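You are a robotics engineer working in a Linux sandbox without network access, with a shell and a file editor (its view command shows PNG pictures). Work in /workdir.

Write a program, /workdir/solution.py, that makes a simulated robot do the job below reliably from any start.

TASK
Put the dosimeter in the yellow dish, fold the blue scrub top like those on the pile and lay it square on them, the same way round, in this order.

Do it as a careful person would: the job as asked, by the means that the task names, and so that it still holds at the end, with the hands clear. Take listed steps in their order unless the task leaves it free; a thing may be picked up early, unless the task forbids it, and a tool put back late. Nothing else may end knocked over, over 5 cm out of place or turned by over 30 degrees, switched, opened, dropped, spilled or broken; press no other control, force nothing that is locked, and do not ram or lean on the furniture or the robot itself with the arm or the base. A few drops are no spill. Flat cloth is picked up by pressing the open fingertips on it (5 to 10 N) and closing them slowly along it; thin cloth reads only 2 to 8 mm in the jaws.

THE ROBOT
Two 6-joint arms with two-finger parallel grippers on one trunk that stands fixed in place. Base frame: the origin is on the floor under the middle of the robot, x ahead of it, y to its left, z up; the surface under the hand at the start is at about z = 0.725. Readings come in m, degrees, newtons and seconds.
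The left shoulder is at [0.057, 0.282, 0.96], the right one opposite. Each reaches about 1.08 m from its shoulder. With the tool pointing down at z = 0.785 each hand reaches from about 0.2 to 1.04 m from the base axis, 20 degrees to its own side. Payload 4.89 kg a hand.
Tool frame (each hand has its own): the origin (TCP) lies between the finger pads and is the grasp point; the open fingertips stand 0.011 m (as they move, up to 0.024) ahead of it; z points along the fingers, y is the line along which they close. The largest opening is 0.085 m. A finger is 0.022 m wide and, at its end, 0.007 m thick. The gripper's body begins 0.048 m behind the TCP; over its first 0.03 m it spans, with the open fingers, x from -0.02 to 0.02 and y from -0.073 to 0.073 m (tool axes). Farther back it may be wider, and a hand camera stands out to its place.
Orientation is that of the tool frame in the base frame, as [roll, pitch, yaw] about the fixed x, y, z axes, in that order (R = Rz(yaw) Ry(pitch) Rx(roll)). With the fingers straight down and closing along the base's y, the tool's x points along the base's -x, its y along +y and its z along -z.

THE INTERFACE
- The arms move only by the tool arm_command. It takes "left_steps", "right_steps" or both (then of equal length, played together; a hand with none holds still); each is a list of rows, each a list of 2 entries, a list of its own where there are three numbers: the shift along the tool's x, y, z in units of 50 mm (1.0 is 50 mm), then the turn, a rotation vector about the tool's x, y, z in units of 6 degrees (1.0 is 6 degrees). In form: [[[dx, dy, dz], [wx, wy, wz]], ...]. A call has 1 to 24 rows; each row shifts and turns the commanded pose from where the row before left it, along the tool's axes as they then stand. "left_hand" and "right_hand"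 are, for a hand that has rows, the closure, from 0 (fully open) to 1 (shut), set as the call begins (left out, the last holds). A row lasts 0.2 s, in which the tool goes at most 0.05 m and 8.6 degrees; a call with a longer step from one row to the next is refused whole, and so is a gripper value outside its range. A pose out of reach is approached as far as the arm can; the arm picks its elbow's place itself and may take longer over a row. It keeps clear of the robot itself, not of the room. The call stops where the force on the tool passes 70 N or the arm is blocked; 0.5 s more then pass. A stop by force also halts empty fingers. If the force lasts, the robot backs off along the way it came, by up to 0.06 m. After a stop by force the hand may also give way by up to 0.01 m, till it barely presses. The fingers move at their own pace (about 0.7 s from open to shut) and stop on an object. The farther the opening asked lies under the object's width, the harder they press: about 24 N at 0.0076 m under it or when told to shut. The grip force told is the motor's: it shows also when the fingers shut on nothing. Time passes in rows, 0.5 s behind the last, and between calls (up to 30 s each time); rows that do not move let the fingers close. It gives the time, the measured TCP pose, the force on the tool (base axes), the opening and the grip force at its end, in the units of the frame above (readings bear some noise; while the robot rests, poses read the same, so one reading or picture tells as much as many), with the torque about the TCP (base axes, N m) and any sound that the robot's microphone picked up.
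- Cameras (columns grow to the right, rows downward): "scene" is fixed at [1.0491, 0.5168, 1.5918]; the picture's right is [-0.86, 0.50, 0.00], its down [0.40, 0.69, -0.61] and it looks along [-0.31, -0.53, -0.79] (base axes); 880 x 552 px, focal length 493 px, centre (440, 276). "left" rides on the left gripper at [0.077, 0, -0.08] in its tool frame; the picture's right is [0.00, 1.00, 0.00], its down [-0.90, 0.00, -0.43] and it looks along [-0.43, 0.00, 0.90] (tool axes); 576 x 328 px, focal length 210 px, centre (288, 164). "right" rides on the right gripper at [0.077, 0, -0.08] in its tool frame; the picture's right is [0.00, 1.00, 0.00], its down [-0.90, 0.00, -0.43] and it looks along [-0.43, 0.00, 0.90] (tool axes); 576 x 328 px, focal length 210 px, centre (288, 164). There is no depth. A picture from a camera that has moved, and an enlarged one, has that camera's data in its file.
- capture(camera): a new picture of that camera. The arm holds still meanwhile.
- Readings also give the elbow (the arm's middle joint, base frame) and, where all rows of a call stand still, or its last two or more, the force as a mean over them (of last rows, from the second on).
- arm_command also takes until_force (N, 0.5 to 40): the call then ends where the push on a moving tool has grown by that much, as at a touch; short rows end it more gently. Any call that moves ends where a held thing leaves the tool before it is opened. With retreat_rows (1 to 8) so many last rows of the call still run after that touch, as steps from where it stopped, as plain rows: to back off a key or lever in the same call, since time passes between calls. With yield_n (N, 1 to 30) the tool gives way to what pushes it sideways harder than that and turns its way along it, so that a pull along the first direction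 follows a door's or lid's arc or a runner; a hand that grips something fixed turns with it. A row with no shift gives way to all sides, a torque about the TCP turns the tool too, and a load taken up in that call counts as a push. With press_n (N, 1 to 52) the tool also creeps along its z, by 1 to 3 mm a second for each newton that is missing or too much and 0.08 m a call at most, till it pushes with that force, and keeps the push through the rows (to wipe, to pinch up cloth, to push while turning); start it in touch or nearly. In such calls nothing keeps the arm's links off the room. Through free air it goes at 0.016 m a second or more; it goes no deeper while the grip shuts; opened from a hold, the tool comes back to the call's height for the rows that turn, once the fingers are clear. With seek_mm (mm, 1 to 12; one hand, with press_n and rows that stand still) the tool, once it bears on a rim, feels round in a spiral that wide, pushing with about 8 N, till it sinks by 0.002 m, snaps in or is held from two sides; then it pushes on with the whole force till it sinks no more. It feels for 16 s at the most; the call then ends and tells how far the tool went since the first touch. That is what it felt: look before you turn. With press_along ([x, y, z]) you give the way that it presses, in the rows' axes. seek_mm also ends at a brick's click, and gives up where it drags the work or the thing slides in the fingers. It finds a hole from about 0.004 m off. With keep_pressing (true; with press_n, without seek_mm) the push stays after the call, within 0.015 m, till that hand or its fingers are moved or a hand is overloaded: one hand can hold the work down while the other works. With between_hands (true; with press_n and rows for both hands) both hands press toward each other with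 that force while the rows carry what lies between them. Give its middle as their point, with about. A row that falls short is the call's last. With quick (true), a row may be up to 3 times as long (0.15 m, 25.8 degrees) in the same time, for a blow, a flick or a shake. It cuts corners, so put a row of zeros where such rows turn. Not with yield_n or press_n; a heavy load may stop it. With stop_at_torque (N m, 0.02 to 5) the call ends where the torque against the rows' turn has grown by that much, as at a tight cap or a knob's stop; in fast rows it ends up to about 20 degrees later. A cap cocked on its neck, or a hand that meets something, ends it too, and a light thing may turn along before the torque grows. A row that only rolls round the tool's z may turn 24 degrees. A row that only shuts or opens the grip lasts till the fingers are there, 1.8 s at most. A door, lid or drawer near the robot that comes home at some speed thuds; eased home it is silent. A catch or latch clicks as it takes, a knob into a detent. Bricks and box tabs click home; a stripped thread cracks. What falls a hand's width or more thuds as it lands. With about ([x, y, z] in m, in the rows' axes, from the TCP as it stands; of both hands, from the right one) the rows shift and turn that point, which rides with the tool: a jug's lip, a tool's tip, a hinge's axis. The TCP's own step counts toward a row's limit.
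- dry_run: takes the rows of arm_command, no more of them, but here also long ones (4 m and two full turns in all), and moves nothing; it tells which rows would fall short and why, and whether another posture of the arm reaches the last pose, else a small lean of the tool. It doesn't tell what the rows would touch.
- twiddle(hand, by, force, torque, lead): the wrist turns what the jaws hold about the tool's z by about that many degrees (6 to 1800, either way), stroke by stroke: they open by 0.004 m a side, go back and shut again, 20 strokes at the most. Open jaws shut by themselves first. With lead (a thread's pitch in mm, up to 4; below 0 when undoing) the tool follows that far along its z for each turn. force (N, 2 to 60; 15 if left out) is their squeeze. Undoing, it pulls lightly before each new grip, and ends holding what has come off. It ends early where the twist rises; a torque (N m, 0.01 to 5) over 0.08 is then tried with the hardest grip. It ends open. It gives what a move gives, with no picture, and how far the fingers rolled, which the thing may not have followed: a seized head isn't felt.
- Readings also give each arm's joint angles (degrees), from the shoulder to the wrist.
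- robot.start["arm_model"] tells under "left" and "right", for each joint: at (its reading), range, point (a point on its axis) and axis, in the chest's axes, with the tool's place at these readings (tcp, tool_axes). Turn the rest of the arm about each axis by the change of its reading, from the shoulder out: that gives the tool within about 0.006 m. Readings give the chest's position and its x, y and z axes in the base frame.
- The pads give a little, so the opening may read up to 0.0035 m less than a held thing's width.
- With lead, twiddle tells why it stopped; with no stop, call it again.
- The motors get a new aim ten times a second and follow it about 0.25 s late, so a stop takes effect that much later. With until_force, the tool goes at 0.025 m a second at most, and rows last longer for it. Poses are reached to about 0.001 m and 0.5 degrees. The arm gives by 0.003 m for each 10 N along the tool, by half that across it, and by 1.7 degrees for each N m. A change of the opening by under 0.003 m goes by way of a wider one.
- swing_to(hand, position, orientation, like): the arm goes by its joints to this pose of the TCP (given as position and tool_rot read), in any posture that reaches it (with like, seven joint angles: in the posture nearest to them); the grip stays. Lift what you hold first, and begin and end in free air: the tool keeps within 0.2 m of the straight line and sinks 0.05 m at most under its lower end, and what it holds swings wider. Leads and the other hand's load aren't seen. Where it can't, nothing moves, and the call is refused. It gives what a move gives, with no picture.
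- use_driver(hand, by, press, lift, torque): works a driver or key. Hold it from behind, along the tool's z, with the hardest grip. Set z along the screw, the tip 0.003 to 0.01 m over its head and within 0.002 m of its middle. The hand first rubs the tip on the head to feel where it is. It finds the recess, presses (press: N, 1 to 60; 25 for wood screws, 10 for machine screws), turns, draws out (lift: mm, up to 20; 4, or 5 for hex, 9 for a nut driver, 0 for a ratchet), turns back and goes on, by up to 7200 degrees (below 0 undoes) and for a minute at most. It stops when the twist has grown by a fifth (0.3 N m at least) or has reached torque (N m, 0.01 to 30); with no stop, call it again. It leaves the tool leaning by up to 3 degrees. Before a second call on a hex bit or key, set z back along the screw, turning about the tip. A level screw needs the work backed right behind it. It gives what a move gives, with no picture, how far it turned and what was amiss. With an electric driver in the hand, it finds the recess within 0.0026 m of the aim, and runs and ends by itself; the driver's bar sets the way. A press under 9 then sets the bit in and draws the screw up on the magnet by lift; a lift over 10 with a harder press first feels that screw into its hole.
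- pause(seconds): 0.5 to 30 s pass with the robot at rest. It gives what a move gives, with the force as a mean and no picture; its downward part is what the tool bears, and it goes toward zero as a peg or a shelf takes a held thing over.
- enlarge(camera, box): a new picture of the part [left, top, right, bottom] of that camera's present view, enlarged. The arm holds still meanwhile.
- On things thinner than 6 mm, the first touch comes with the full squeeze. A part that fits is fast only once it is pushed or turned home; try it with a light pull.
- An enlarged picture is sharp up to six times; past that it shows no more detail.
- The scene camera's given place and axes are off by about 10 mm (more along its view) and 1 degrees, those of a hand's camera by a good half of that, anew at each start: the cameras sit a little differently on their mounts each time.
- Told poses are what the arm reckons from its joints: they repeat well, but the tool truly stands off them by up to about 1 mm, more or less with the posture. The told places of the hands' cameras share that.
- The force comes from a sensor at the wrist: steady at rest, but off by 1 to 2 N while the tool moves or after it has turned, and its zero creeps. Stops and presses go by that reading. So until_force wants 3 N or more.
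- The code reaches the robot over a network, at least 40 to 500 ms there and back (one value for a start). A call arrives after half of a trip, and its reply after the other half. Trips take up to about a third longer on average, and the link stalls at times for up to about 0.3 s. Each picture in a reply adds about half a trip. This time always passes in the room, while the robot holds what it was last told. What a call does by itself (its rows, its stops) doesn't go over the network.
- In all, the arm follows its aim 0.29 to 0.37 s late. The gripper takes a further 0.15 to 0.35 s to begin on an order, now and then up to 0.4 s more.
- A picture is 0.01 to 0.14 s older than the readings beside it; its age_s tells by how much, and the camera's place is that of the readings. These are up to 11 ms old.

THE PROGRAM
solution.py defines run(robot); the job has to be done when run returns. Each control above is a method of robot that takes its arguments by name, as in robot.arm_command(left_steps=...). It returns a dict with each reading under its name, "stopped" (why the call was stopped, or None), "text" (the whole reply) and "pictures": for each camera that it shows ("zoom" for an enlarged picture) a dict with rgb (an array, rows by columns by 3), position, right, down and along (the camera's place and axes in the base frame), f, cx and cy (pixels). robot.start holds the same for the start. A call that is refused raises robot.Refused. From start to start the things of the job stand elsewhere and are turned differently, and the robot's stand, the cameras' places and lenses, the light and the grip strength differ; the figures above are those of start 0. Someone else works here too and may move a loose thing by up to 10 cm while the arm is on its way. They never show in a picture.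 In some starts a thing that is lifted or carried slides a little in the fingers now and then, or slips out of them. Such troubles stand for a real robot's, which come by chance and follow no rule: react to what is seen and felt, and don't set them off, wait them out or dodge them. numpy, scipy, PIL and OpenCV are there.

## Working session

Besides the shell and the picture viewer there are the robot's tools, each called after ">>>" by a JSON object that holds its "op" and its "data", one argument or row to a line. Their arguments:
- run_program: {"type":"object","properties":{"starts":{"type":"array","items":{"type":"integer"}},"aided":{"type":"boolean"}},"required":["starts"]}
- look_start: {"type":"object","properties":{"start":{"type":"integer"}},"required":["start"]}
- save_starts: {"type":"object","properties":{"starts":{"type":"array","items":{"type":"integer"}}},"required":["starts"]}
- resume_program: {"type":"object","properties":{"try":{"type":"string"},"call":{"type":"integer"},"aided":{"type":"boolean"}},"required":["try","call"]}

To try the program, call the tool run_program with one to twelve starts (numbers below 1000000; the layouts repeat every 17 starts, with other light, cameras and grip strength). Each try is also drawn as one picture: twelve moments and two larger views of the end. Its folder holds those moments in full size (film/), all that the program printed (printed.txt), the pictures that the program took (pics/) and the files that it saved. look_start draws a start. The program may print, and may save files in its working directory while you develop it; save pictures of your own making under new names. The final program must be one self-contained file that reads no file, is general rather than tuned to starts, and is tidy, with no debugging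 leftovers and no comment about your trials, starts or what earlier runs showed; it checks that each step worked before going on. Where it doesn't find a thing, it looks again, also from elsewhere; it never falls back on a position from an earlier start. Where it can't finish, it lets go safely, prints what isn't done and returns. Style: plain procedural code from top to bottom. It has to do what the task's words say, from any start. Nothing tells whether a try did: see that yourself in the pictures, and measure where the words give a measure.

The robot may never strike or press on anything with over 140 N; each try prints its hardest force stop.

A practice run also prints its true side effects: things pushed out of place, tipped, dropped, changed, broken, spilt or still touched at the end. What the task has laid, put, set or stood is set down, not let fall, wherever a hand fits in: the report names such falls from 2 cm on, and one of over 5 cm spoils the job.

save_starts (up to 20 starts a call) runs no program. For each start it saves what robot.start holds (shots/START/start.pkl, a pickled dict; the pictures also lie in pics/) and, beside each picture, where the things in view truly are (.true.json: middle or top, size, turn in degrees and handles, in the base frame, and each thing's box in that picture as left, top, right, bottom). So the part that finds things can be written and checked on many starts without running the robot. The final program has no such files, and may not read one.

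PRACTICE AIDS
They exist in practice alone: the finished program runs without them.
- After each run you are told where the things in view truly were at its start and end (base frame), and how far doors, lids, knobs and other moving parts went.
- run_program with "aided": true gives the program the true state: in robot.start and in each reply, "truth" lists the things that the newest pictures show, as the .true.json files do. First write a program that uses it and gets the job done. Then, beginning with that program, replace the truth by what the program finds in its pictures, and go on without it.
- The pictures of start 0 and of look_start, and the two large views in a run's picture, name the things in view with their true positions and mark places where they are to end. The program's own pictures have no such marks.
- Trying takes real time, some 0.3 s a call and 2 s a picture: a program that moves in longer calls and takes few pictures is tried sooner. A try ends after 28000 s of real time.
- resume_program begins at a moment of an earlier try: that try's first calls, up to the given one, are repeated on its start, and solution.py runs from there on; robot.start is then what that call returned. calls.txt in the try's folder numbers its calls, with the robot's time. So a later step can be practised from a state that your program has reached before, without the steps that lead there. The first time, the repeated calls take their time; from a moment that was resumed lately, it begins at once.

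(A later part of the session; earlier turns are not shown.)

```bash
cd /workdir && cat dev/a_base.py
```

```text
"""Put the dosimeter in the dish, then spread, fold and pile the scrub top.

A hand's pose is six numbers: the TCP's x, y, z, the lean of the fingers away from straight
down (degrees toward +x and toward +y) and the yaw (degrees; 0 closes along y, camera behind).
"""
import itertools

import cv2
import numpy as np
from scipy import ndimage
from scipy.optimize import least_squares
from scipy.spatial import cKDTree
from scipy.spatial.transform import Rotation

TABLE = 0.725
HANDS = ("left", "right")
SIDE = {"left": 1, "right": -1}
OTHER = {"left": "right", "right": "left"}
FOOT = {"left": np.array([0.06, 0.42]), "right": np.array([0.06, -0.42])}
SHOULDER_Z, UPPER_ARM, FOREARM, WRIST_OFFSET, WRIST_LINK, TOOL_LENGTH = 0.96, 0.425, 0.392, 0.134, 0.1, 0.242
FULL_OPENING, FINGERTIP, FINGER_WIDTH = 0.085, 0.022, 0.022
CAMERA = np.array([0.077, 0, -0.08])
BRISK = 0.42
DOSIMETER_SIZE, DOSIMETER_HEIGHT, DISH_HEIGHT, DISH_FLOOR = (0.032, 0.056), 0.017, 0.022, 0.004

state = {}


class Trouble(Exception):
    """A step has not worked."""


class OutOfReach(Trouble):
    """The arms cannot take up the poses that a step needs."""


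# ---------------------------------------------------------------- geometry

def unit(degrees):
    return np.array([np.cos(np.radians(degrees)), np.sin(np.radians(degrees))])


def heading(vector):
    return float(np.degrees(np.arctan2(vector[1], vector[0])))


def wrap(degrees, period=360.0):
    return (degrees + period / 2) % period - period / 2


def length(vector):
    return float(np.linalg.norm(vector))


def make_pose(xy, z, yaw=0.0, lean=(0.0, 0.0)):
    return np.array([xy[0], xy[1], z, lean[0], lean[1], yaw], float)


def tool_axes(pose):
    lean, yaw = (cv2.Rodrigues(np.radians(turn))[0] for turn in ([pose[4], -pose[3], 0.0], [0.0, 0.0, pose[5]]))
    return lean @ yaw * [-1, 1, -1]


def tip_pose(point, yaw, lean):
    """The pose that has the fingertips at this point, with their lowest corner at its height."""
    pose = make_pose(point, point[2], yaw, lean)
    axes = tool_axes(pose)
    pose[:3] += [0, 0, FINGER_WIDTH / 2 * abs(axes[2, 0])] - FINGERTIP * axes[:, 2]
    return pose


def tip_of(pose):
    return pose[:3] + FINGERTIP * tool_axes(pose)[:, 2]


def bearing(hand, xy):
    return heading(np.asarray(xy[:2]) - FOOT[hand])


def arm_posture(hand, pose):
    """Spare reach, wrist bend and roll at this pose, and the places of the arm's joints from the TCP back."""
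    mirror = np.array([1, SIDE[hand], 1])
    axes = tool_axes(pose)
    x, z = axes[:, 0] * mirror, axes[:, 2] * mirror
    shoulder = np.append(FOOT["left"], SHOULDER_Z)
    wrist = pose[:3] * mirror - TOOL_LENGTH * z - shoulder
    pan = np.arctan2(wrist[1], wrist[0]) + np.arcsin(WRIST_OFFSET / max(length(wrist[:2]), WRIST_OFFSET))
    out, across = np.array([np.cos(pan), np.sin(pan), 0]), np.array([-np.sin(pan), np.cos(pan), 0])
    pitch = np.arctan2(z @ out, -z[2])
    link = out * np.cos(pitch) + [0, 0, np.sin(pitch)]
    forearm_end = wrist - WRIST_LINK * link + WRIST_OFFSET * across
    stretch = length(forearm_end)
    rise = np.arctan2(forearm_end[2], forearm_end @ out) + np.arccos(
        np.clip((UPPER_ARM ** 2 + stretch ** 2 - FOREARM ** 2) / (2 * UPPER_ARM * stretch), -1, 1))
    elbow = UPPER_ARM * (out * np.cos(rise) + [0, 0, np.sin(rise)])
    roll = np.degrees(np.arctan2(x @ np.cross(z, link), -x @ link))
    expected = SIDE[hand] * pose[5] - np.degrees(pan)
    joints = np.array([wrist + TOOL_LENGTH * z, wrist, wrist - WRIST_LINK * link, forearm_end, elbow])
    return {"spare": UPPER_ARM + FOREARM - stretch, "bend": np.degrees(np.arcsin(z @ across)),
            "roll": expected + wrap(roll - expected), "joints": (joints + shoulder) * mirror,
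            "camera": pose[:3] + axes @ CAMERA}


def reachable(hand, pose, spare=0.012):
    posture = arm_posture(hand, pose)
    return (spare < posture["spare"] < 0.6 and abs(posture["bend"]) < 66 and abs(posture["roll"]) < 168
            and posture["joints"][3, 2] > TABLE + 0.125 and posture["camera"][2] > min(pose[2] + 0.028, TABLE + 0.2))


def clearance(postures):
    """How far the two arms stay from each other, each taken as a chain of balls."""
    balls = [np.vstack([posture["camera"], resampled(posture["joints"], 0.04)[2:]]) for posture in postures]
    radii = [np.append(0.03, np.full(len(chain) - 1, 0.055)) for chain in balls]
    return (np.linalg.norm(balls[0][:, None] - balls[1], axis=2) - radii[0][:, None] - radii[1]).min()


def best_poses(choices):
    """For each hand one of its (cost, place, yaw, lean) choices: the cheapest in reach that keep the arms apart."""
    within = {hand: [] for hand in choices}
    for hand, found in within.items():
        for cost, point, yaw, lean in sorted(choices[hand], key=lambda choice: choice[0]):
            pose = tip_pose(point, yaw, lean)
            if reachable(hand, pose):
                found.append((cost, pose, arm_posture(hand, pose)))
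            if len(found) == 30:
                break
        if not found:
            raise OutOfReach(f"the {hand} hand cannot reach {np.round(point, 2)}")
    for picks in sorted(itertools.product(*within.values()), key=lambda picks: sum(pick[0] for pick in picks)):
        if len(picks) == 1 or clearance([pick[2] for pick in picks]) > 0.025:
            return {hand: pick[1] for hand, pick in zip(within, picks)}
    raise OutOfReach("the arms would be in each other's way")


def grip_choices(xy, z, closing, turns=(0,), turn_to_come=0.0):
    """Ways to set both fingertips down at a place, closing along this direction or one turned from it."""
    yaws = [(yaw + turn, turn) for yaw in wrap(closing - 90, 180) + np.array([-180, 0, 180]) for turn in turns]
    return [(abs(lean) + abs(turn) + (abs(yaw) + abs(yaw + turn_to_come)) / 12, np.append(xy, z), yaw, lean * unit(yaw))
            for yaw, turn in yaws for lean in range(-36, 37, 6)]


def carry_choices(hand, point, yaw):
    """Ways to have the fingertips at a point in the air with about this yaw."""
    outward = bearing(hand, point)
    return [(lean + abs(aside) / 4 + abs(turn), point, yaw + turn, lean * unit(outward + aside))
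            for lean in range(0, 121, 6) for aside in (0, -40, 40) for turn in (0, -30, 30, -60, 60)
            if lean or not aside]


# ---------------------------------------------------------------- motion

def reading(hand, name):
    return state["reply"][f"{hand}_{name}"]


def pose_of(hand):
    axes = Rotation.from_euler("xyz", reading(hand, "tool_rot"), degrees=True).as_matrix()
    lean = np.degrees(np.arccos(np.clip(-axes[2, 2], -1, 1))) * unit(heading(axes[:, 2]))
    pose = np.concatenate([reading(hand, "position"), lean, [0.0]])
    twist = tool_axes(pose).T @ axes
    joints = reading(hand, "joint angles")
    expected = SIDE[hand] * (joints[-1] - joints[0])
    pose[5] = expected + wrap(-heading(twist[:, 0]) - expected)
    return pose


def shifted(pose, dx=0.0, dy=0.0, dz=0.0):
    return pose + [dx, dy, dz, 0, 0, 0]


def above(hand, pose, height):
    """A pose over this one, and a little nearer to the arm so that it is in reach as well."""
    return shifted(pose, *(-1.8 * height ** 2 * unit(bearing(hand, pose))), height)


def command(rows, opening=None, **options):
    arguments = {f"{hand}_steps": steps for hand, steps in rows.items()}
    for hand, width in (opening or {}).items():
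        arguments[f"{hand}_hand"] = float(np.clip(1 - width / FULL_OPENING, 0, 1))
    state["reply"] = state["robot"].arm_command(**arguments, **options)
    return state["reply"]["stopped"]


def move(ways, speed=0.24, opening=None, **options):
    """Take each named hand through its pose or list of poses; gives why it stopped short, if it did."""
    ways = {hand: np.vstack([pose_of(hand), way]) for hand, way in ways.items()}
    quick = speed > 0.245
    most_shift, most_turn = speed * 0.2, 16.0 if quick else 8.0
    samples = {hand: [way[0]] for hand, way in ways.items()}
    for leg in range(max(len(way) for way in ways.values()) - 1):
        legs = {hand: way[min(leg + 1, len(way) - 1)] - samples[hand][-1] for hand, way in ways.items()}
        count = int(np.ceil(max(max(length(d[:3]) / most_shift, (length(d[3:5]) + abs(d[5])) / most_turn, 1)
                                for d in legs.values())))
        for hand, difference in legs.items():
            begin = samples[hand][-1]
            samples[hand] += [begin + difference * (k + 1) / count for k in range(count)]
    rows = {hand: [] for hand in ways}
    for hand, poses in samples.items():
        frames = [tool_axes(pose) for pose in poses]
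        for k in range(len(poses) - 1):
            shift = frames[k].T @ (poses[k + 1][:3] - poses[k][:3])
            turn = Rotation.from_matrix(frames[k].T @ frames[k + 1]).as_rotvec(degrees=True)
            rows[hand].append([(shift / 0.05).tolist(), (turn / 6).tolist()])
    if quick:
        options["quick"] = True
    for first in range(0, max(len(steps) for steps in rows.values()), 24):
        stopped = command({hand: steps[first:first + 24] for hand, steps in rows.items()},
                          opening if first == 0 else None, **options)
        if stopped:
            return stopped
    return None


def set_fingers(opening, rows=1, **options):
    return command({hand: [[[0, 0, 0], [0, 0, 0]]] * rows for hand in opening}, opening, **options)


def rest_pose(hand):
    return make_pose([0.42, 0.42 * SIDE[hand]], TABLE + 0.36)


# ---------------------------------------------------------------- pictures

def corrected(picture, mount):
    """The picture with its camera's place and axes put right by the mount's error (m, radians)."""
    axes = np.column_stack([picture["right"], picture["down"], picture["along"]])
    return {"rgb": picture["rgb"], "f": picture["f"], "middle": np.array([picture["cx"], picture["cy"]]) - 0.5,
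            "position": picture["position"] + axes @ mount[:3],
            "axes": axes @ Rotation.from_rotvec(mount[3:]).as_matrix()}


def raw_picture(camera):
    return state["robot"].capture(camera=camera)["pictures"][camera]


def raw_close_up(camera, view, point, radius):
    """An enlarged picture of what lies within the radius round a point of the camera's present view."""
    size = np.array(view["rgb"].shape[1::-1])
    half = np.clip(view["f"] * radius / length(point - view["position"]), 28, size[1] / 2) * size / size[1]
    middle = np.clip(to_pixels(view, point), half, size - half)
    box = np.round(np.concatenate([middle - half, middle + half])).astype(int).tolist()
    return state["robot"].enlarge(camera=camera, box=box)["pictures"]["zoom"]


def look(camera):
    return corrected(raw_picture(camera), state["mount"][camera])


def look_closer(camera, view, point, radius):
    return corrected(raw_close_up(camera, view, point, radius), state["mount"][camera])


def to_pixels(view, points):
    local = (np.asarray(points) - view["position"]) @ view["axes"]
    return view["middle"] + view["f"] * local[..., :2] / np.maximum(local[..., 2:], 1e-3)


def rays(view, pixels):
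    flat = (np.asarray(pixels, float) - view["middle"]) / view["f"]
    return np.concatenate([flat, np.ones_like(flat[..., :1])], -1) @ view["axes"].T


def to_level(view, pixels, z):
    """Where the pixels' lines of sight meet the level plane at height z."""
    ray = rays(view, pixels)
    return view["position"][:2] + ray[..., :2] * (z - view["position"][2]) / np.minimum(ray[..., 2:], -1e-3)


def viewing_pose(hand, target, distance, yaw=0.0, lean=(0.0, 0.0), spot=(0.0, -0.1)):
    """A pose from which the target shows at this spot of the picture (right, down; in focal lengths)."""
    sight = np.array([-0.43, 0, 0.90]) + spot[0] * np.array([0, 1, 0]) + spot[1] * np.array([-0.90, 0, -0.43])
    offset = CAMERA + distance * sight / length(sight)
    for extra in range(0, 90, 4):
        pose = make_pose([0, 0], 0, yaw, np.asarray(lean) + extra * unit(bearing(hand, target)))
        pose[:3] = target - tool_axes(pose) @ offset
        if reachable(hand, pose, 0.015):
            return pose
    raise Trouble(f"the {hand} hand cannot look at {np.round(target, 2)}")


def yellow_mask(rgb):
    red, green, blue = cv2.GaussianBlur(rgb, (0, 0), 0.6).astype(float).transpose(2, 0, 1)
    return np.minimum(red, green) - blue > 0.3 * red + 12


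def yellow_patches(view, z):
    """The yellow patches of a picture as level rectangles at height z."""
    mask = yellow_mask(view["rgb"])
    labels, count = ndimage.label(ndimage.binary_dilation(mask, iterations=3))
    patches = []
    for label in range(1, count + 1):
        pixels = np.argwhere(mask & (labels == label))[:, ::-1]
        if len(pixels) < 25:
            continue
        centre, size, angle = cv2.minAreaRect((to_level(view, pixels, z) * 1000).astype(np.float32))
        patches.append({"centre": np.array(centre) / 1000, "size": np.sort(size) / 1000,
                        "along": angle if size[0] > size[1] else angle + 90})
    return patches


def find_yellow(view, z, size, slack):
    """The patch on the bench that is nearest to this size, or None."""
    misfit = lambda patch: np.abs(patch["size"] / size - 1).max()
    patches = [patch for patch in yellow_patches(view, z) if misfit(patch) < slack
               and 0.5 < patch["centre"][0] < 1.15 and abs(patch["centre"][1]) < 0.98]
    return min(patches, key=misfit, default=None)


def find_dosimeter(view, slack=0.25):
    return find_yellow(view, TABLE + DOSIMETER_HEIGHT, [0.028, 0.049], slack)


def find_dish(view, slack=0.15):
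    return find_yellow(view, TABLE + DISH_HEIGHT, [0.1, 0.12], slack)


def holds_dosimeter(view, dish):
    """Whether the dosimeter's case and display, which are not yellow, show in the dish and clear of its rim."""
    steps = np.linspace(-0.43, 0.43, 87)
    shares = np.stack(np.meshgrid(steps, steps), -1)
    points = place({"origin": dish["centre"], "heading": dish["along"]}, shares * dish["size"])
    red, _, blue = sample(view, view["rgb"], points, TABLE + DISH_HEIGHT).transpose(2, 0, 1)
    yellowness = (red - blue) / (red + blue + 1)
    dull = (yellowness < 0.45 * np.median(yellowness)) & (red < 1.1 * np.median(red))
    return dull.mean() > 0.015 and np.abs(shares[dull].mean(0)).max() < 0.3
```

```bash
cd /workdir && cat dev/b_see.py
```

```text
# ---------------------------------------------------------------- the bench and the cloth in pictures

PILE_HEIGHT = 0.039
CELL = 0.002
GRID = np.stack(np.meshgrid(np.arange(0.4, 1.3, CELL), np.arange(-0.9, 1.1, CELL), indexing="ij"), -1)

# Half of the top's edge, from the back of the neck round to the hem: (across, down from the neck points).
HALF_TOP = np.array([(0, 0.016), (0.04, 0.012), (0.074, 0), (0.086, 0.015), (0.14, 0.039), (0.2, 0.068),
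                     (0.36, 0.186), (0.255, 0.297), (0.22, 0.272), (0.225, 0.665), (0, 0.665)])
FRONT_NECKLINE = np.array([(0, 0.112), (0.025, 0.107), (0.05, 0.088), (0.07, 0.058)])
TOP_LENGTH, HALF_BODY, HALF_SPAN = HALF_TOP[-1, 1], HALF_TOP[-2, 0], HALF_TOP[6, 0]


def blueness(rgb):
    red, _, blue = cv2.GaussianBlur(rgb.astype(np.float32), (0, 0), 0.6).transpose(2, 0, 1)
    return (blue - red) / (blue + red + 12)


def sample(view, image, points, z):
    """The image's values where these points of the level plane at height z show in the view."""
    points = np.concatenate([points, np.full_like(points[..., :1], z)], -1)
    pixels = to_pixels(view, points).astype(np.float32)
    return cv2.remap(image.astype(np.float32), pixels, None, cv2.INTER_LINEAR)


def in_picture(view, points, z):
    pixels = to_pixels(view, np.concatenate([points, np.full_like(points[..., :1], z)], -1))
    return np.all((pixels > 3) & (pixels < np.array(view["rgb"].shape[1::-1]) - 4), -1)


def cloth_map(view, z):
    blue = blueness(view["rgb"])
    return sample(view, blue - np.percentile(blue, 35), GRID, z) > 0.13


def to_cells(points):
    return np.round((np.asarray(points) - GRID[0, 0])[..., ::-1] / CELL).astype(np.int32)


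def resampled(line, step):
    along = np.append(0, np.cumsum(np.linalg.norm(np.diff(line, axis=0), axis=1)))
    return np.stack([np.interp(np.arange(0, along[-1], step), along, column) for column in line.T], -1)


def outlines(mask):
    """The anticlockwise outlines of a map's large patches, the largest first."""
    mask = cv2.morphologyEx(mask.astype(np.uint8), cv2.MORPH_CLOSE, np.ones((3, 3)))
    found = []
    for contour in sorted(cv2.findContours(mask, cv2.RETR_EXTERNAL, cv2.CHAIN_APPROX_NONE)[0],
                          key=cv2.contourArea, reverse=True):
        if cv2.contourArea(contour) * CELL ** 2 > 0.02:
            line = ndimage.gaussian_filter1d(GRID[contour[:, 0, 1], contour[:, 0, 0]], 1.0, axis=0, mode="wrap")
            found.append(resampled(np.vstack([line, line[:1]]), CELL))
    return found


def frame(degrees):
    """Rows: the way across a garment (to the left when its collar is ahead) and the way down it."""
    return np.array([unit(degrees + 90), -unit(degrees)])


def place(garment, points):
    return garment["origin"] + np.asarray(points) @ frame(garment["heading"])


def local(garment, points):
    return (np.asarray(points) - garment["origin"]) @ frame(garment["heading"]).T


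def find_bench_edge(view):
    """The bench's near edge as x = a y + b: the farthest long, sharp, straight step in brightness."""
    grey = np.log(cv2.GaussianBlur(view["rgb"].mean(2), (0, 0), 0.8) + 8)
    ys = view["position"][1] + np.linspace(-0.3, 0.3, 61)
    xs = np.arange(0.49, 0.68, 0.002)
    best = (0.0, None)
    for slope in np.linspace(-0.09, 0.09, 19):
        lines = np.stack(np.broadcast_arrays(xs[:, None] + slope * (ys - ys.mean()), ys), -1)
        shades = sample(view, grey, lines, TABLE)
        steps = np.abs(np.median((shades[4:] - shades[:-4]) * in_picture(view, lines[:-4], TABLE), axis=1))
        peaks = np.flatnonzero((steps > 0.04) & (steps == ndimage.maximum_filter1d(steps, 15)))
        if len(peaks) and steps[peaks[-1]] > best[0]:
            best = (steps[peaks[-1]], np.array([slope, xs[peaks[-1] + 2] - slope * ys.mean()]))
    return best[1]


def fit_rectangle(outline, degrees):
    """The rectangle, headed about this way, that the middle parts of the outline's four sides follow."""
    box = {"origin": (outline.min(0) + outline.max(0)) / 2, "heading": degrees}
    for _ in range(3):
        points = local(box, outline)
        low, high = points.min(0), points.max(0)
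        share = (points - low) / (high - low)
        sides = [points[(np.abs(share[:, 1] - 0.55) < 0.33) & (np.abs(share[:, 0] - k) < 0.5)] for k in (0, 1)]
        ends = [points[(np.abs(share[:, 0] - 0.5) < 0.2) & (np.abs(share[:, 1] - k) < 0.5)] for k in (0, 1)]
        (right, left), (top, bottom) = [np.median(s[:, 0]) for s in sides], [np.median(e[:, 1]) for e in ends]
        top -= HALF_TOP[1, 1]
        slope = np.mean([np.polyfit(side[:, 1], side[:, 0], 1)[0] for side in sides])
        box = {"origin": place(box, [(left + right) / 2, top]), "heading": box["heading"] - np.degrees(slope),
               "width": left - right, "length": bottom - top}
    return box


def find_pile(view):
    """The blue patch that is a rectangle of a folded garment's size, or None."""
    z = TABLE + 0.5 * PILE_HEIGHT
    for outline in outlines(cloth_map(view, z)):
        _, size, angle = cv2.minAreaRect(outline.astype(np.float32))
        if (0.24 < min(size) < 0.35 and 0.33 < max(size) < 0.45 and in_picture(view, outline, z).all()
                and cv2.contourArea(outline.astype(np.float32)) > 0.86 * size[0] * size[1]):
            return fit_rectangle(outline, wrap(angle if size[0] > size[1] else angle + 90, 180))
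    return None


def corners(box, margin=0.0):
    half, bottom = box["width"] / 2 + margin, box["length"] + margin
    return place(box, [(half, -margin), (half, bottom), (-half, bottom), (-half, -margin)])


def find_loose_cloth(view):
    """The outline of the cloth beside the pile, or None."""
    mask = cloth_map(view, TABLE + 0.004).astype(np.uint8)
    foot = corners(state["pile"], 0.012)
    top = to_level(view, to_pixels(view, np.column_stack([foot, [TABLE + PILE_HEIGHT] * 4])), TABLE)
    cv2.fillConvexPoly(mask, cv2.convexHull(to_cells(np.vstack([foot, top]))), 0)
    return next(iter(outlines(mask)), None)


def directions(line, reach, mode="wrap"):
    index = np.arange(len(line))
    way = np.take(line, index + reach, 0, mode=mode) - np.take(line, index - reach, 0, mode=mode)
    return way / np.maximum(np.linalg.norm(way, axis=1, keepdims=True), 1e-9)


PATTERN = resampled(np.vstack([HALF_TOP, HALF_TOP[-2::-1] * [-1, 1]]), 0.004)
PATTERN_WAYS = directions(PATTERN, 1)
OUT, DOWN = np.abs(PATTERN[:, 0]), PATTERN[:, 1]
PARTS = {"collar": (OUT < 0.1) & (DOWN < 0.1), "shoulder": (OUT >= 0.1) & (OUT < 0.21) & (DOWN < 0.1),
         "sleeve": (OUT >= 0.21) & (DOWN < 0.3), "flank": (OUT > 0.2) & (DOWN > 0.3) & (DOWN < 0.5),
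         "corner": np.hypot(OUT - HALF_BODY, DOWN - TOP_LENGTH) < 0.1}


def on_bench(outline):
    """The part of an outline that is not hanging over the bench's edge, and its directions."""
    kept = outline[:, 0] > state["edge"][0] * outline[:, 1] + state["edge"][1]
    return outline[kept], directions(outline, 2)[kept]


def snap(top, outline, weight, slack):
    """The top's place moved till its weighted edge follows the outline, with how well each bit of the edge does."""
    points, ways = on_bench(outline)
    tree, top = cKDTree(points), dict(top)
    for widen in (2.5, 2.0, 1.5, 1.2, 1.0, 1.0, 1.0):
        edge = place(top, PATTERN)
        distance, nearest = tree.query(edge)
        alike = np.sum(PATTERN_WAYS @ frame(top["heading"]) * ways[nearest], 1)
        fit = np.exp(-(distance / slack / widen) ** 2 - 10 * (1 - alike) / widen)
        normal = ways[nearest] @ [[0, 1], [-1, 0]]
        rows = np.column_stack([normal, np.sum((edge - top["origin"]) * ways[nearest], 1)])
        gaps = np.sum((points[nearest] - edge) * normal, 1)
        trusted = rows.T * fit * weight
        step = np.linalg.solve(trusted @ rows + np.diag([0.3, 0.3, 0.02]), trusted @ gaps)
        top.update(origin=top["origin"] + step[:2], heading=wrap(top["heading"] + np.degrees(step[2])))
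    return dict(top, fit=fit, score=float(fit @ weight) * 0.004)


def fit_top(outline):
    """The place of a flat top whose edge the most of this outline follows."""
    points, ways = (each[::3] for each in on_bench(outline))
    weight = np.select([PARTS["collar"], DOWN < 0.5], [2.0, 1.0], 0.3)
    guesses = []
    for degrees in range(-180, 180, 4):
        seen, own = np.nonzero(ways @ (PATTERN_WAYS @ frame(degrees)).T > 0.96)
        origins = points[seen] - PATTERN[own] @ frame(degrees)
        votes, xs, ys = np.histogram2d(*origins.T, [np.arange(0.4, 1.3, 0.008), np.arange(-0.6, 1.1, 0.008)],
                                       weights=weight[own])
        votes = ndimage.gaussian_filter(votes, 1.0)
        row, column = np.unravel_index(votes.argmax(), votes.shape)
        guesses.append((votes.max(), {"origin": np.array([xs[row], ys[column]]) + 0.004, "heading": degrees}))
    guesses = sorted(guesses, key=lambda guess: -guess[0])[:20]
    return max((snap(top, outline, weight, 0.014) for _, top in guesses), key=lambda top: top["score"])


def shows(top, part, side=0):
    """The share of this part of the top's edge, on one side or both, that lies where it does on a flat top."""
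    return top["fit"][PARTS[part] & (PATTERN[:, 0] * side >= 0)].mean()


def neckline_contrast(view, top, z):
    """How much darker than the cloth round it the seam of a front neckline shows under this collar."""
    seam = resampled(np.vstack([FRONT_NECKLINE[:0:-1] * [-1, 1], FRONT_NECKLINE]), 0.003)
    outward = directions(seam, 3, "clip") @ [[0, 1], [-1, 0]]
    contrasts = []
    for aside in np.linspace(-0.012, 0.012, 7):
        arcs = seam + [aside, 0] + np.arange(-0.016, 0.018, 0.001)[:, None, None] * outward
        shades = np.log(sample(view, view["rgb"][..., 1:].mean(2), place(top, arcs), z) + 1)
        shades = ndimage.gaussian_filter(shades, (1.5, 2))
        contrasts.append(np.percentile(shades[14:] - shades[7:-7], 30, axis=1).max())
    return max(contrasts)
```

```bash
cd /workdir && cat dev/d_cloth.py
```

```text
# ---------------------------------------------------------------- holding cloth

ONE_LAYER, TWO_LAYERS = 0.032, 0.046
ANY_WAY = (0, -20, 20, -40, 40, -60, 60, 90)
REACH = np.array([(0.1, 1.025), (0.2, 1.078), (0.3, 1.088), (0.4, 1.072), (0.6, 1.02), (0.8, 0.915)])


def bench_edge(y):
    return float(state["edge"] @ [y, 1])


def pile_side():
    return corners(state["pile"])[:, 1].max()


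def tips():
    return {hand: tip_of(pose_of(hand)) for hand in HANDS if hand in state["holding"]}


def facing(points):
    """The direction ahead of the line between the left and the right hand's place."""
    return wrap(heading(points["left"] - points["right"]) - 90) if len(points) == 2 else 0.0


def span_of(points):
    return length(points["left"] - points["right"])


def within_reach(hand, point):
    """The point, drawn in toward the arm's foot as far as the hand's reach at that height asks."""
    out = point[:2] - FOOT[hand]
    return np.append(FOOT[hand] + out * min(np.interp(point[2] - TABLE, *REACH.T) / length(out), 1), point[2])


def stations_between(first, last):
    """Places for the fingertips on their way, in reach and no farther apart than the cloth between them allows."""
    turn = wrap(facing(last) - facing(first))
    count = int(np.ceil(max(*(length(last[hand] - first[hand]) / 0.19 for hand in last), abs(turn) / 28, 1)))
    for share in np.linspace(0, 1, count + 1)[1:]:
        points = {hand: first[hand] + share * (last[hand] - first[hand]) for hand in last}
        if len(points) == 2:
            span = span_of(first) + share * (span_of(last) - span_of(first))
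            for settled in range(30):
                surplus = 1 - span / span_of(points)
                pull = (points["left"] - points["right"]) * (max(surplus, 0) if settled else surplus) / 2
                points = {hand: within_reach(hand, point - SIDE[hand] * pull) for hand, point in points.items()}
        yield {hand: within_reach(hand, point) for hand, point in points.items()}


def check_hold():
    for hand in state["holding"]:
        if reading(hand, "finger_gap") < 0.0009:
            raise Trouble(f"the {hand} hand has no hold on the cloth")


def carry(stations, speed=0.24, turn=0.0):
    """Take the fingertips that hold the cloth through stations; the fingers turn with the line between the hands."""
    steps = [tips()]
    for station in stations:
        steps += stations_between(steps[-1], {hand: np.add(point, [0, 0, TABLE]) for hand, point in station.items()})
    ways = {hand: [pose_of(hand)] for hand in steps[0]}
    for number, points in enumerate(steps[1:], 1):
        turned = facing(points) - facing(steps[0]) + turn * min(2 * number / len(steps), 1)
        poses = best_poses({hand: carry_choices(hand, point, ways[hand][0][5] + turned) for hand, point in points.items()})
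        for hand, pose in poses.items():
            ways[hand].append(pose)
    stopped = move({hand: way[1:] for hand, way in ways.items()}, speed)
    check_hold()
    if stopped:
        raise Trouble(f"the cloth could not be carried: {stopped}")


def pinch(spots, opening, turns=ANY_WAY, turn_to_come=0.0, level=TABLE):
    """Press each named hand's fingertips on the cloth at its (place, closing direction) and close them."""
    grips = best_poses({hand: grip_choices(point, level, closing, turns, turn_to_come)
                        for hand, (point, closing) in spots.items()})
    move({hand: above(hand, grip, 0.13) for hand, grip in grips.items()}, BRISK, {hand: opening for hand in grips})
    move({hand: [shifted(grip, dz=dz) for dz in (0.035, 0.014, 0.004, 0)] for hand, grip in grips.items()})
    set_fingers({hand: 0.0 for hand in grips}, 3, press_n=7)
    state["holding"] |= set(grips)
    check_hold()


def let_go(*hands):
    set_fingers({hand: TWO_LAYERS for hand in hands})
    move({hand: [above(hand, pose_of(hand), height) for height in (0.045, 0.13)] for hand in hands})
    state["holding"] -= set(hands)


def tauten():
    """Draw the right hand away from the left one till the cloth between them pulls back."""
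    away = tips()["right"] - tips()["left"]
    move({"right": shifted(pose_of("right"), *(0.11 * away / length(away)))}, 0.025, until_force=3)
    check_hold()


# ---------------------------------------------------------------- spreading and folding

FOLDED = 0.365


def look_at_cloth():
    """The loose cloth's outline and how the top would lie in it, with the view and the hand that took it."""
    hand = "right" if "left" in state["holding"] else "left"
    y = pile_side() + (0.42 if hand == "left" else 0.14)
    pose = make_pose([bench_edge(y) + 0.02, y], TABLE + 0.54, 0, (9, 0))
    while not reachable(hand, pose):
        pose[3:5] += 2 * unit(bearing(hand, pose) + 25)
    view = view_from(hand, pose)
    outline = find_loose_cloth(view)
    if outline is None:
        raise Trouble("the scrub top is nowhere to be seen")
    return dict(fit_top(outline), outline=outline, view=view, hand=hand)


def faces_up(top):
    collar = snap(top, top["outline"], 1.0 * ((OUT < 0.15) & (DOWN < 0.1)), 0.005)
    closer = look_closer(top["hand"], top["view"], np.append(place(top, (0, 0.06)), TABLE), 0.13)
    return neckline_contrast(closer, collar, TABLE + 0.004) > 0.027


def inside_tip(outline, index, depth=0.02):
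    """A place just inside the outline at a tip, and the direction in which the tip points."""
    inward = np.take(outline, [index - 20, index + 20], 0, mode="wrap").mean(0) - outline[index]
    return outline[index] + depth * inward / length(inward), heading(-inward)


def narrowest_tip(outline):
    """The place where the outline reaches out in its narrowest tongue."""
    before, after = np.roll(outline, 24, 0) - outline, np.roll(outline, -24, 0) - outline
    convex = after[:, 0] * before[:, 1] > after[:, 1] * before[:, 0]
    usable = convex & (np.linalg.norm(outline - FOOT["left"], axis=1) < 1.0)
    usable &= outline[:, 0] > bench_edge(outline[:, 1].mean())
    return inside_tip(outline, np.argmax(np.where(usable, np.linalg.norm(before + after, axis=1), 0)), 0.014)


def draw_out(pointing):
    """Lift the cloth clear with the left hand and lay it down at full length; gives the tip at its other end."""
    tail, way = np.array([bench_edge(pile_side()) + 0.11, pile_side() + 0.08]), unit(70)
    turn = wrap(70 - pointing)
    if abs(pose_of("left")[5] + turn) > 140:
        turn -= 360 * np.sign(turn)
    carry([{"left": (*(tips()["left"][:2] + tail) / 2, 0.4)}, {"left": (*(tail - 0.08 * way), 0.8)}], 0.33,
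          np.clip(turn, -140 - pose_of("left")[5], 140 - pose_of("left")[5]))
    peek("hang")
    carry([{"left": (*(tail + 0.44 * way), 0.17)}, {"left": (*(tail + 0.72 * way), 0.02)}])
    outline = look_at_cloth()["outline"]
    return inside_tip(outline, np.argmax(np.linalg.norm(outline - tips()["left"][:2], axis=1)))


def drag_on(y, depths, taut):
    """Hang the cloth before the bench, with the right hand at this y, and draw so much of it over the edge.

    Gives where each hand would have ended if it reached that far.
    """
    edge, first = bench_edge(y), tips()
    ys = {"right": y + 0.05 * taut, "left": y + 0.05 * taut + span_of(first)}
    carry([{hand: (*first[hand][:2], 0.2) for hand in HANDS}, {hand: (edge - 0.1, ys[hand], 0.58) for hand in HANDS}], 0.33)
    if taut:
        tauten()
    peek("hang")
    ys = {"right": y, "left": y + span_of(tips()) - 0.008 * taut}
    ends = {hand: np.array([edge + depths[hand], ys[hand]]) for hand in HANDS}
    drawn = {}
    for hand in HANDS:
        arc = [(edge + depths[hand] * ahead, ys[hand], depths[hand] * up) for ahead, up in map(unit, range(10, 90, 2))]
        drawn[hand] = next(point for point in arc if length(point[:2] - FOOT[hand]) < np.interp(point[2], *REACH.T))
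    landing = {"left": (*ends["left"], 0.015), "right": (ends["right"][0], max(y, pile_side() + 0.07), 0.015)}
    for hand, (x, across, z) in landing.items():
        landing[hand] = (min(x, FOOT[hand][0] + np.sqrt(REACH[0, 1] ** 2 - (across - FOOT[hand][1]) ** 2)), across, z)
    carry([{hand: (edge - 0.02, ys[hand], 0.24) for hand in HANDS}, drawn, drawn, landing])
    return ends


def spread_by_ends(tail):
    """Take the drawn-out cloth's other end as well and lay it out; gives where the left hand's hold would lie."""
    pinch({"right": tail}, ONE_LAYER)
    ends = drag_on(min(pile_side() + 0.05, 0.6 - bench_edge(0.2)), {"left": 0.46, "right": 0.46}, True)
    let_go("right")
    return ends["left"]


def spread_by_side(top, held):
    """Take the shoulder on the held side as well, and turn the top over so that its other side lies flat."""
    pinch({"right": (place(top, (-0.17, 0.076)), top["heading"] + 90)}, ONE_LAYER, turn_to_come=-90 - top["heading"])
    drag_on(pile_side() + 0.11, {"left": 0.28 - held[0], "right": 0.43}, True)
    let_go(*HANDS)


def take_hem_corner(top):
    """Pinch the near hem corner with the left hand; gives where on the top that is."""
    index = np.argmax(local(top, top["outline"]) @ [-1, 1])
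    point, _ = inside_tip(top["outline"], index, 0.03)
    pinch({"left": (point, top["heading"] + 90)}, ONE_LAYER)
    return local(top, point)


def fold_up_hem(top, held):
    """Lay the held hem corner on the shoulder of its side."""
    first, last = place(top, held), place(top, (held[0], 2 * FOLDED - held[1]))
    carry([{"left": (*(first + share * (last - first)), up)} for share, up in ((0.15, 0.08), (0.9, 0.07), (1, 0.016))])
    let_go("left")


def folded_length(top, across):
    """How far down from the neck the cloth reaches between these two places across the top."""
    points = local(top, top["outline"])
    points = points[(points[:, 0] > across[0]) & (points[:, 0] < across[1]) & (points[:, 1] > 0.29)]
    return float(np.median(points[:, 1])) if len(points) else 0.0


def turn_over(top, folded):
    """Take both layers along the near side, and lay the top face up with its lower part under it."""
    downs = {"left": folded - 0.022, "right": max(2 * folded - TOP_LENGTH, 0.062) + 0.027}
    pinch({hand: (place(top, (-0.19, down)), top["heading"] + 90) for hand, down in downs.items()}, TWO_LAYERS,
          turn_to_come=-90 - top["heading"])
    drag_on(pile_side() + 0.04 + downs["right"], {"left": 0.39, "right": 0.39}, False)
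    let_go(*HANDS)


def lay_on_pile(top, folded):
    """Take the top along its near fold line, and lay it on the pile with both sides folded under."""
    pile = state["pile"]
    half, flap = pile["width"] / 2, HALF_SPAN - pile["width"] / 2
    downs = {"left": folded - 0.024, "right": max(2 * folded - TOP_LENGTH, 0.04) + 0.022}
    pinch({hand: (place(top, (-half, down)), top["heading"] + 90) for hand, down in downs.items()}, TWO_LAYERS,
          (0, -15, 15, -30, 30), pile["heading"] - top["heading"])

    def station(along, up):
        return {hand: (*place(pile, (half - along, down + (pile["length"] - folded) / 2)), PILE_HEIGHT + up)
                for hand, down in downs.items()}

    upper = 2 * half - TWO_LAYERS / 2
    carry([{hand: (x + 0.1, y, 0.3) for hand, (x, y, _) in tips().items()}, station(flap + 0.03, upper + flap + 0.04)])
    peek("hang")
    carry([station(-0.1, upper - 0.02)] * 3 + [station(-0.02, upper - 0.025), station(upper / 2, 0.66 * upper),
          station(upper, 0.045), station(upper + 0.011, 0.022)], 0.2)
    peek("laid")
    let_go(*HANDS)
```

```bash
cd /workdir && cat dev/e7.py dev/dbg.py
```

```text
def look_at_pile():
    middle = np.append(place(state['pile'], (0, 0.18)), TABLE + PILE_HEIGHT)
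    return view_from('right', viewing_pose('right', middle, 0.5, 0, (-8, 0), (0, -0.12)))
def side_views():
    middle = np.append(place(state['pile'], (0, 0.18)), TABLE + PILE_HEIGHT)
    look_closer('right', look_at_pile(), middle, 0.25); look('scene')
    for hand in HANDS:
        b = bearing(hand, middle)
        v = view_from(hand, viewing_pose(hand, middle, 0.45, b, 30 * unit(b), (0, -0.12))); look_closer(hand, v, middle, 0.17)
def truth_says(top):
    t = state['truth'].get('blue scrub top')
    if not t: return None
    c = local(top, np.array(t['own_corners'])[:, :2]); n = local(top, t['neck'][:2])
    log('truth local', c.tolist() and np.round(c, 3).tolist(), n)
    return length(n - [0, 0.016]) < 0.07, c[2, 0] < c[3, 0]
def flat_side(top):
    ok = top['score'] > 0.55 and -165 < top['heading'] < -65 and shows(top, 'shoulder', -1) > 0.4
    log('flat_side', ok, {p: round(shows(top, p, -1), 2) for p in PARTS})
    t = truth_says(top)
    return ok and (t is None or t[0])
def face(top):
    f = faces_up(top); t = truth_says(top)
    return f if t is None else t[1]
def spread_out(tip):
    for attempt in range(2):
        pinch({'left': tip}, ONE_LAYER)
        tail = draw_out(tip[1])
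        held = spread_by_ends(tail)
        top = look_at_cloth()
        if flat_side(top):
            return top, local(top, held)
        if attempt == 0:
            tip = draw_out(90)
            let_go('left'); move({'right': rest_pose('right')}, BRISK)
    raise Trouble('not spread')
def job(robot):
    global ONE_LAYER
    f = robot.start['pictures']['scene']['f']
    ONE_LAYER, first = VAR.get(f, (0.032, 0))
    log('variant', f, ONE_LAYER, first)
    state['pile'] = search(find_pile, 'pile')
    dosimeter = calibrate('right', calibrate('left', None))
    put_dosimeter_in_dish(dosimeter)
    state['pile'] = find_pile(look_at_pile())
    state['edge'] = np.array([0, 0.6])
    state['cloth'] = True
    state['edge'] = find_bench_edge(view_from('left', make_pose([0.58, pile_side() + 0.42], TABLE + 0.5, 0, (3, 0))))
    outline = look_at_cloth()['outline']
    tip = narrowest_tip(outline)
    t = state['truth'].get('blue scrub top')
    if t:
        c = np.array(t['own_corners'][0][:2]); g = {'origin': c, 'heading': heading(np.array(t['neck'][:2]) - c)}
        p = local(g, outline)
        near = np.linalg.norm(p - [(0, 0), (-0.1, -0.02)][first], axis=1) < 0.035
        tip = inside_tip(outline, np.argmax(np.where(near, p @ [(0, 1), (-1, 1)][first], -9)), [0.014, 0.02][first])
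    top, held = spread_out(tip)
    for flips in range(3):
        log('held', held)
        if not face(top) and length(held - (-0.2, TOP_LENGTH - 0.02)) < 0.07:
            break
        if flips == 2: raise Trouble('flips')
        spread_by_side(top, held)
        top = look_at_cloth()
        if not flat_side(top): raise Trouble('side not flat')
        face(top)
        held = take_hem_corner(top)
    fold_up_hem(top, held)
    new = look_at_cloth()
    top = snap(dict(top, outline=new['outline']), new['outline'], 1.0 * (PATTERN[:, 0] < 0.08) * (DOWN < 0.33), 0.014)
    truth_says(top)
    folded = folded_length(top, (-0.2, -0.17))
    turn_over(top, float(np.clip(folded, 0.34, 0.4)))
    top = look_at_cloth(); flat_side(top); face(top)
    folded = folded_length(top, (-0.16, 0.1))
    lay_on_pile(top, float(np.clip(folded, 0.33, 0.42)))
    side_views()
def run(robot):
    begin(robot)
    try:
        job(robot)
    except Exception:
        log(traceback.format_exc())
        print(traceback.format_exc()[-200:])
VAR = {492.7: (0.032, 0), 532.3: (0.032, 1), 579.6: (0.038, 1), 754.1: (0.028, 0), 510.0: (0.032, 0), 588.0: (0.032, 1)}


# ---- DEBUG
import time, pickle, json, traceback
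T0 = time.time()
np.set_printoptions(precision=3, suppress=True, linewidth=200, legacy='1.25')
def log(*a):
    with open('log.txt', 'a') as f:
        print('[%6.1f %5.0f]' % (state['reply']['t'], time.time() - T0), *a, file=f)
def bump():
    state['calls'] = state.get('calls', 0) + 1
    return state['calls']
_command, _raw_close_up, _corrected = command, raw_close_up, corrected
def command(rows, opening=None, **options):
    t0 = time.time(); s0 = state['reply']['t']
    st = _command(rows, opening, **options)
    r = state['reply']
    log('call%d %dr %.1fs' % (bump(), len(next(iter(rows.values()))), r['t'] - s0),
        ' '.join('%s %s F%s g%.4f' % (h[0], np.round(pose_of(h), 3).tolist()[:3] + np.round(pose_of(h)[3:]).astype(int).tolist(), r[h + '_force'], r[h + '_finger_gap']) for h in rows), options or '', 'STOP ' + st if st else '')
    if st: log('   TEXT', r['text'][:400].replace('\n', ' | '))
    return st
def keep(picture, camera, r):
    n = bump()
    for t in r.get('truth') or []:
        state.setdefault('truth', {})[t['name']] = t
    top = [t for t in r.get('truth') or [] if t['name'] == 'blue scrub top' and state.get('cloth')]
    log('pic%d' % n, camera, *[(t['own_corners'], t['neck'], t['lies_open'], t['top_z']) for t in top])
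    small = dict(picture, rgb=cv2.imencode('.png', picture['rgb'])[1])
    pickle.dump({'picture': small, 'camera': camera, 'state': {k: v for k, v in state.items() if k not in ('robot', 'reply')}}, open('v%03d_%s.pkl' % (n, camera), 'wb'))
    return picture
def raw_picture(camera):
    r = state["robot"].capture(camera=camera)
    return keep(r["pictures"][camera], camera, r)
def raw_close_up(camera, *a):
    return keep(_raw_close_up(camera, *a), camera + 'Z', {})
def peek(why):
    log('peek', why); raw_picture('scene')
def traced(name):
    f = globals()[name]
    def g(*a, **k):
        short = lambda x: {k: short(v) for k, v in x.items() if k not in ('rgb', 'axes', 'view')} if isinstance(x, dict) else '..' if isinstance(x, np.ndarray) and x.size > 12 else round(x, 3) if isinstance(x, float) else [short(v) for v in x] if isinstance(x, (tuple, list)) else x
        log('>>', name, *short(a))
        r = f(*a, **k)
        log('<<', name, short(r))
        return r
    globals()[name] = g
for _n in TRACE if 'TRACE' in globals() else 'locate calibrate holds_dosimeter carry_dosimeter lower_until_touch look_at_cloth draw_out spread_by_ends spread_by_side faces_up neckline_contrast take_hem_corner fold_up_hem folded_length turn_over lay_on_pile pinch tauten find_pile find_bench_edge'.split():
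    if _n in globals(): traced(_n)
def begin(robot):
    state.update(holding=set(), robot=robot, reply=robot.start, mount={c: np.zeros(6) for c in ('left', 'right', 'scene')})
    state['truth'] = {}
    for t in reversed(robot.start.get('truth') or []):
        state['truth'][t['name']] = t
```

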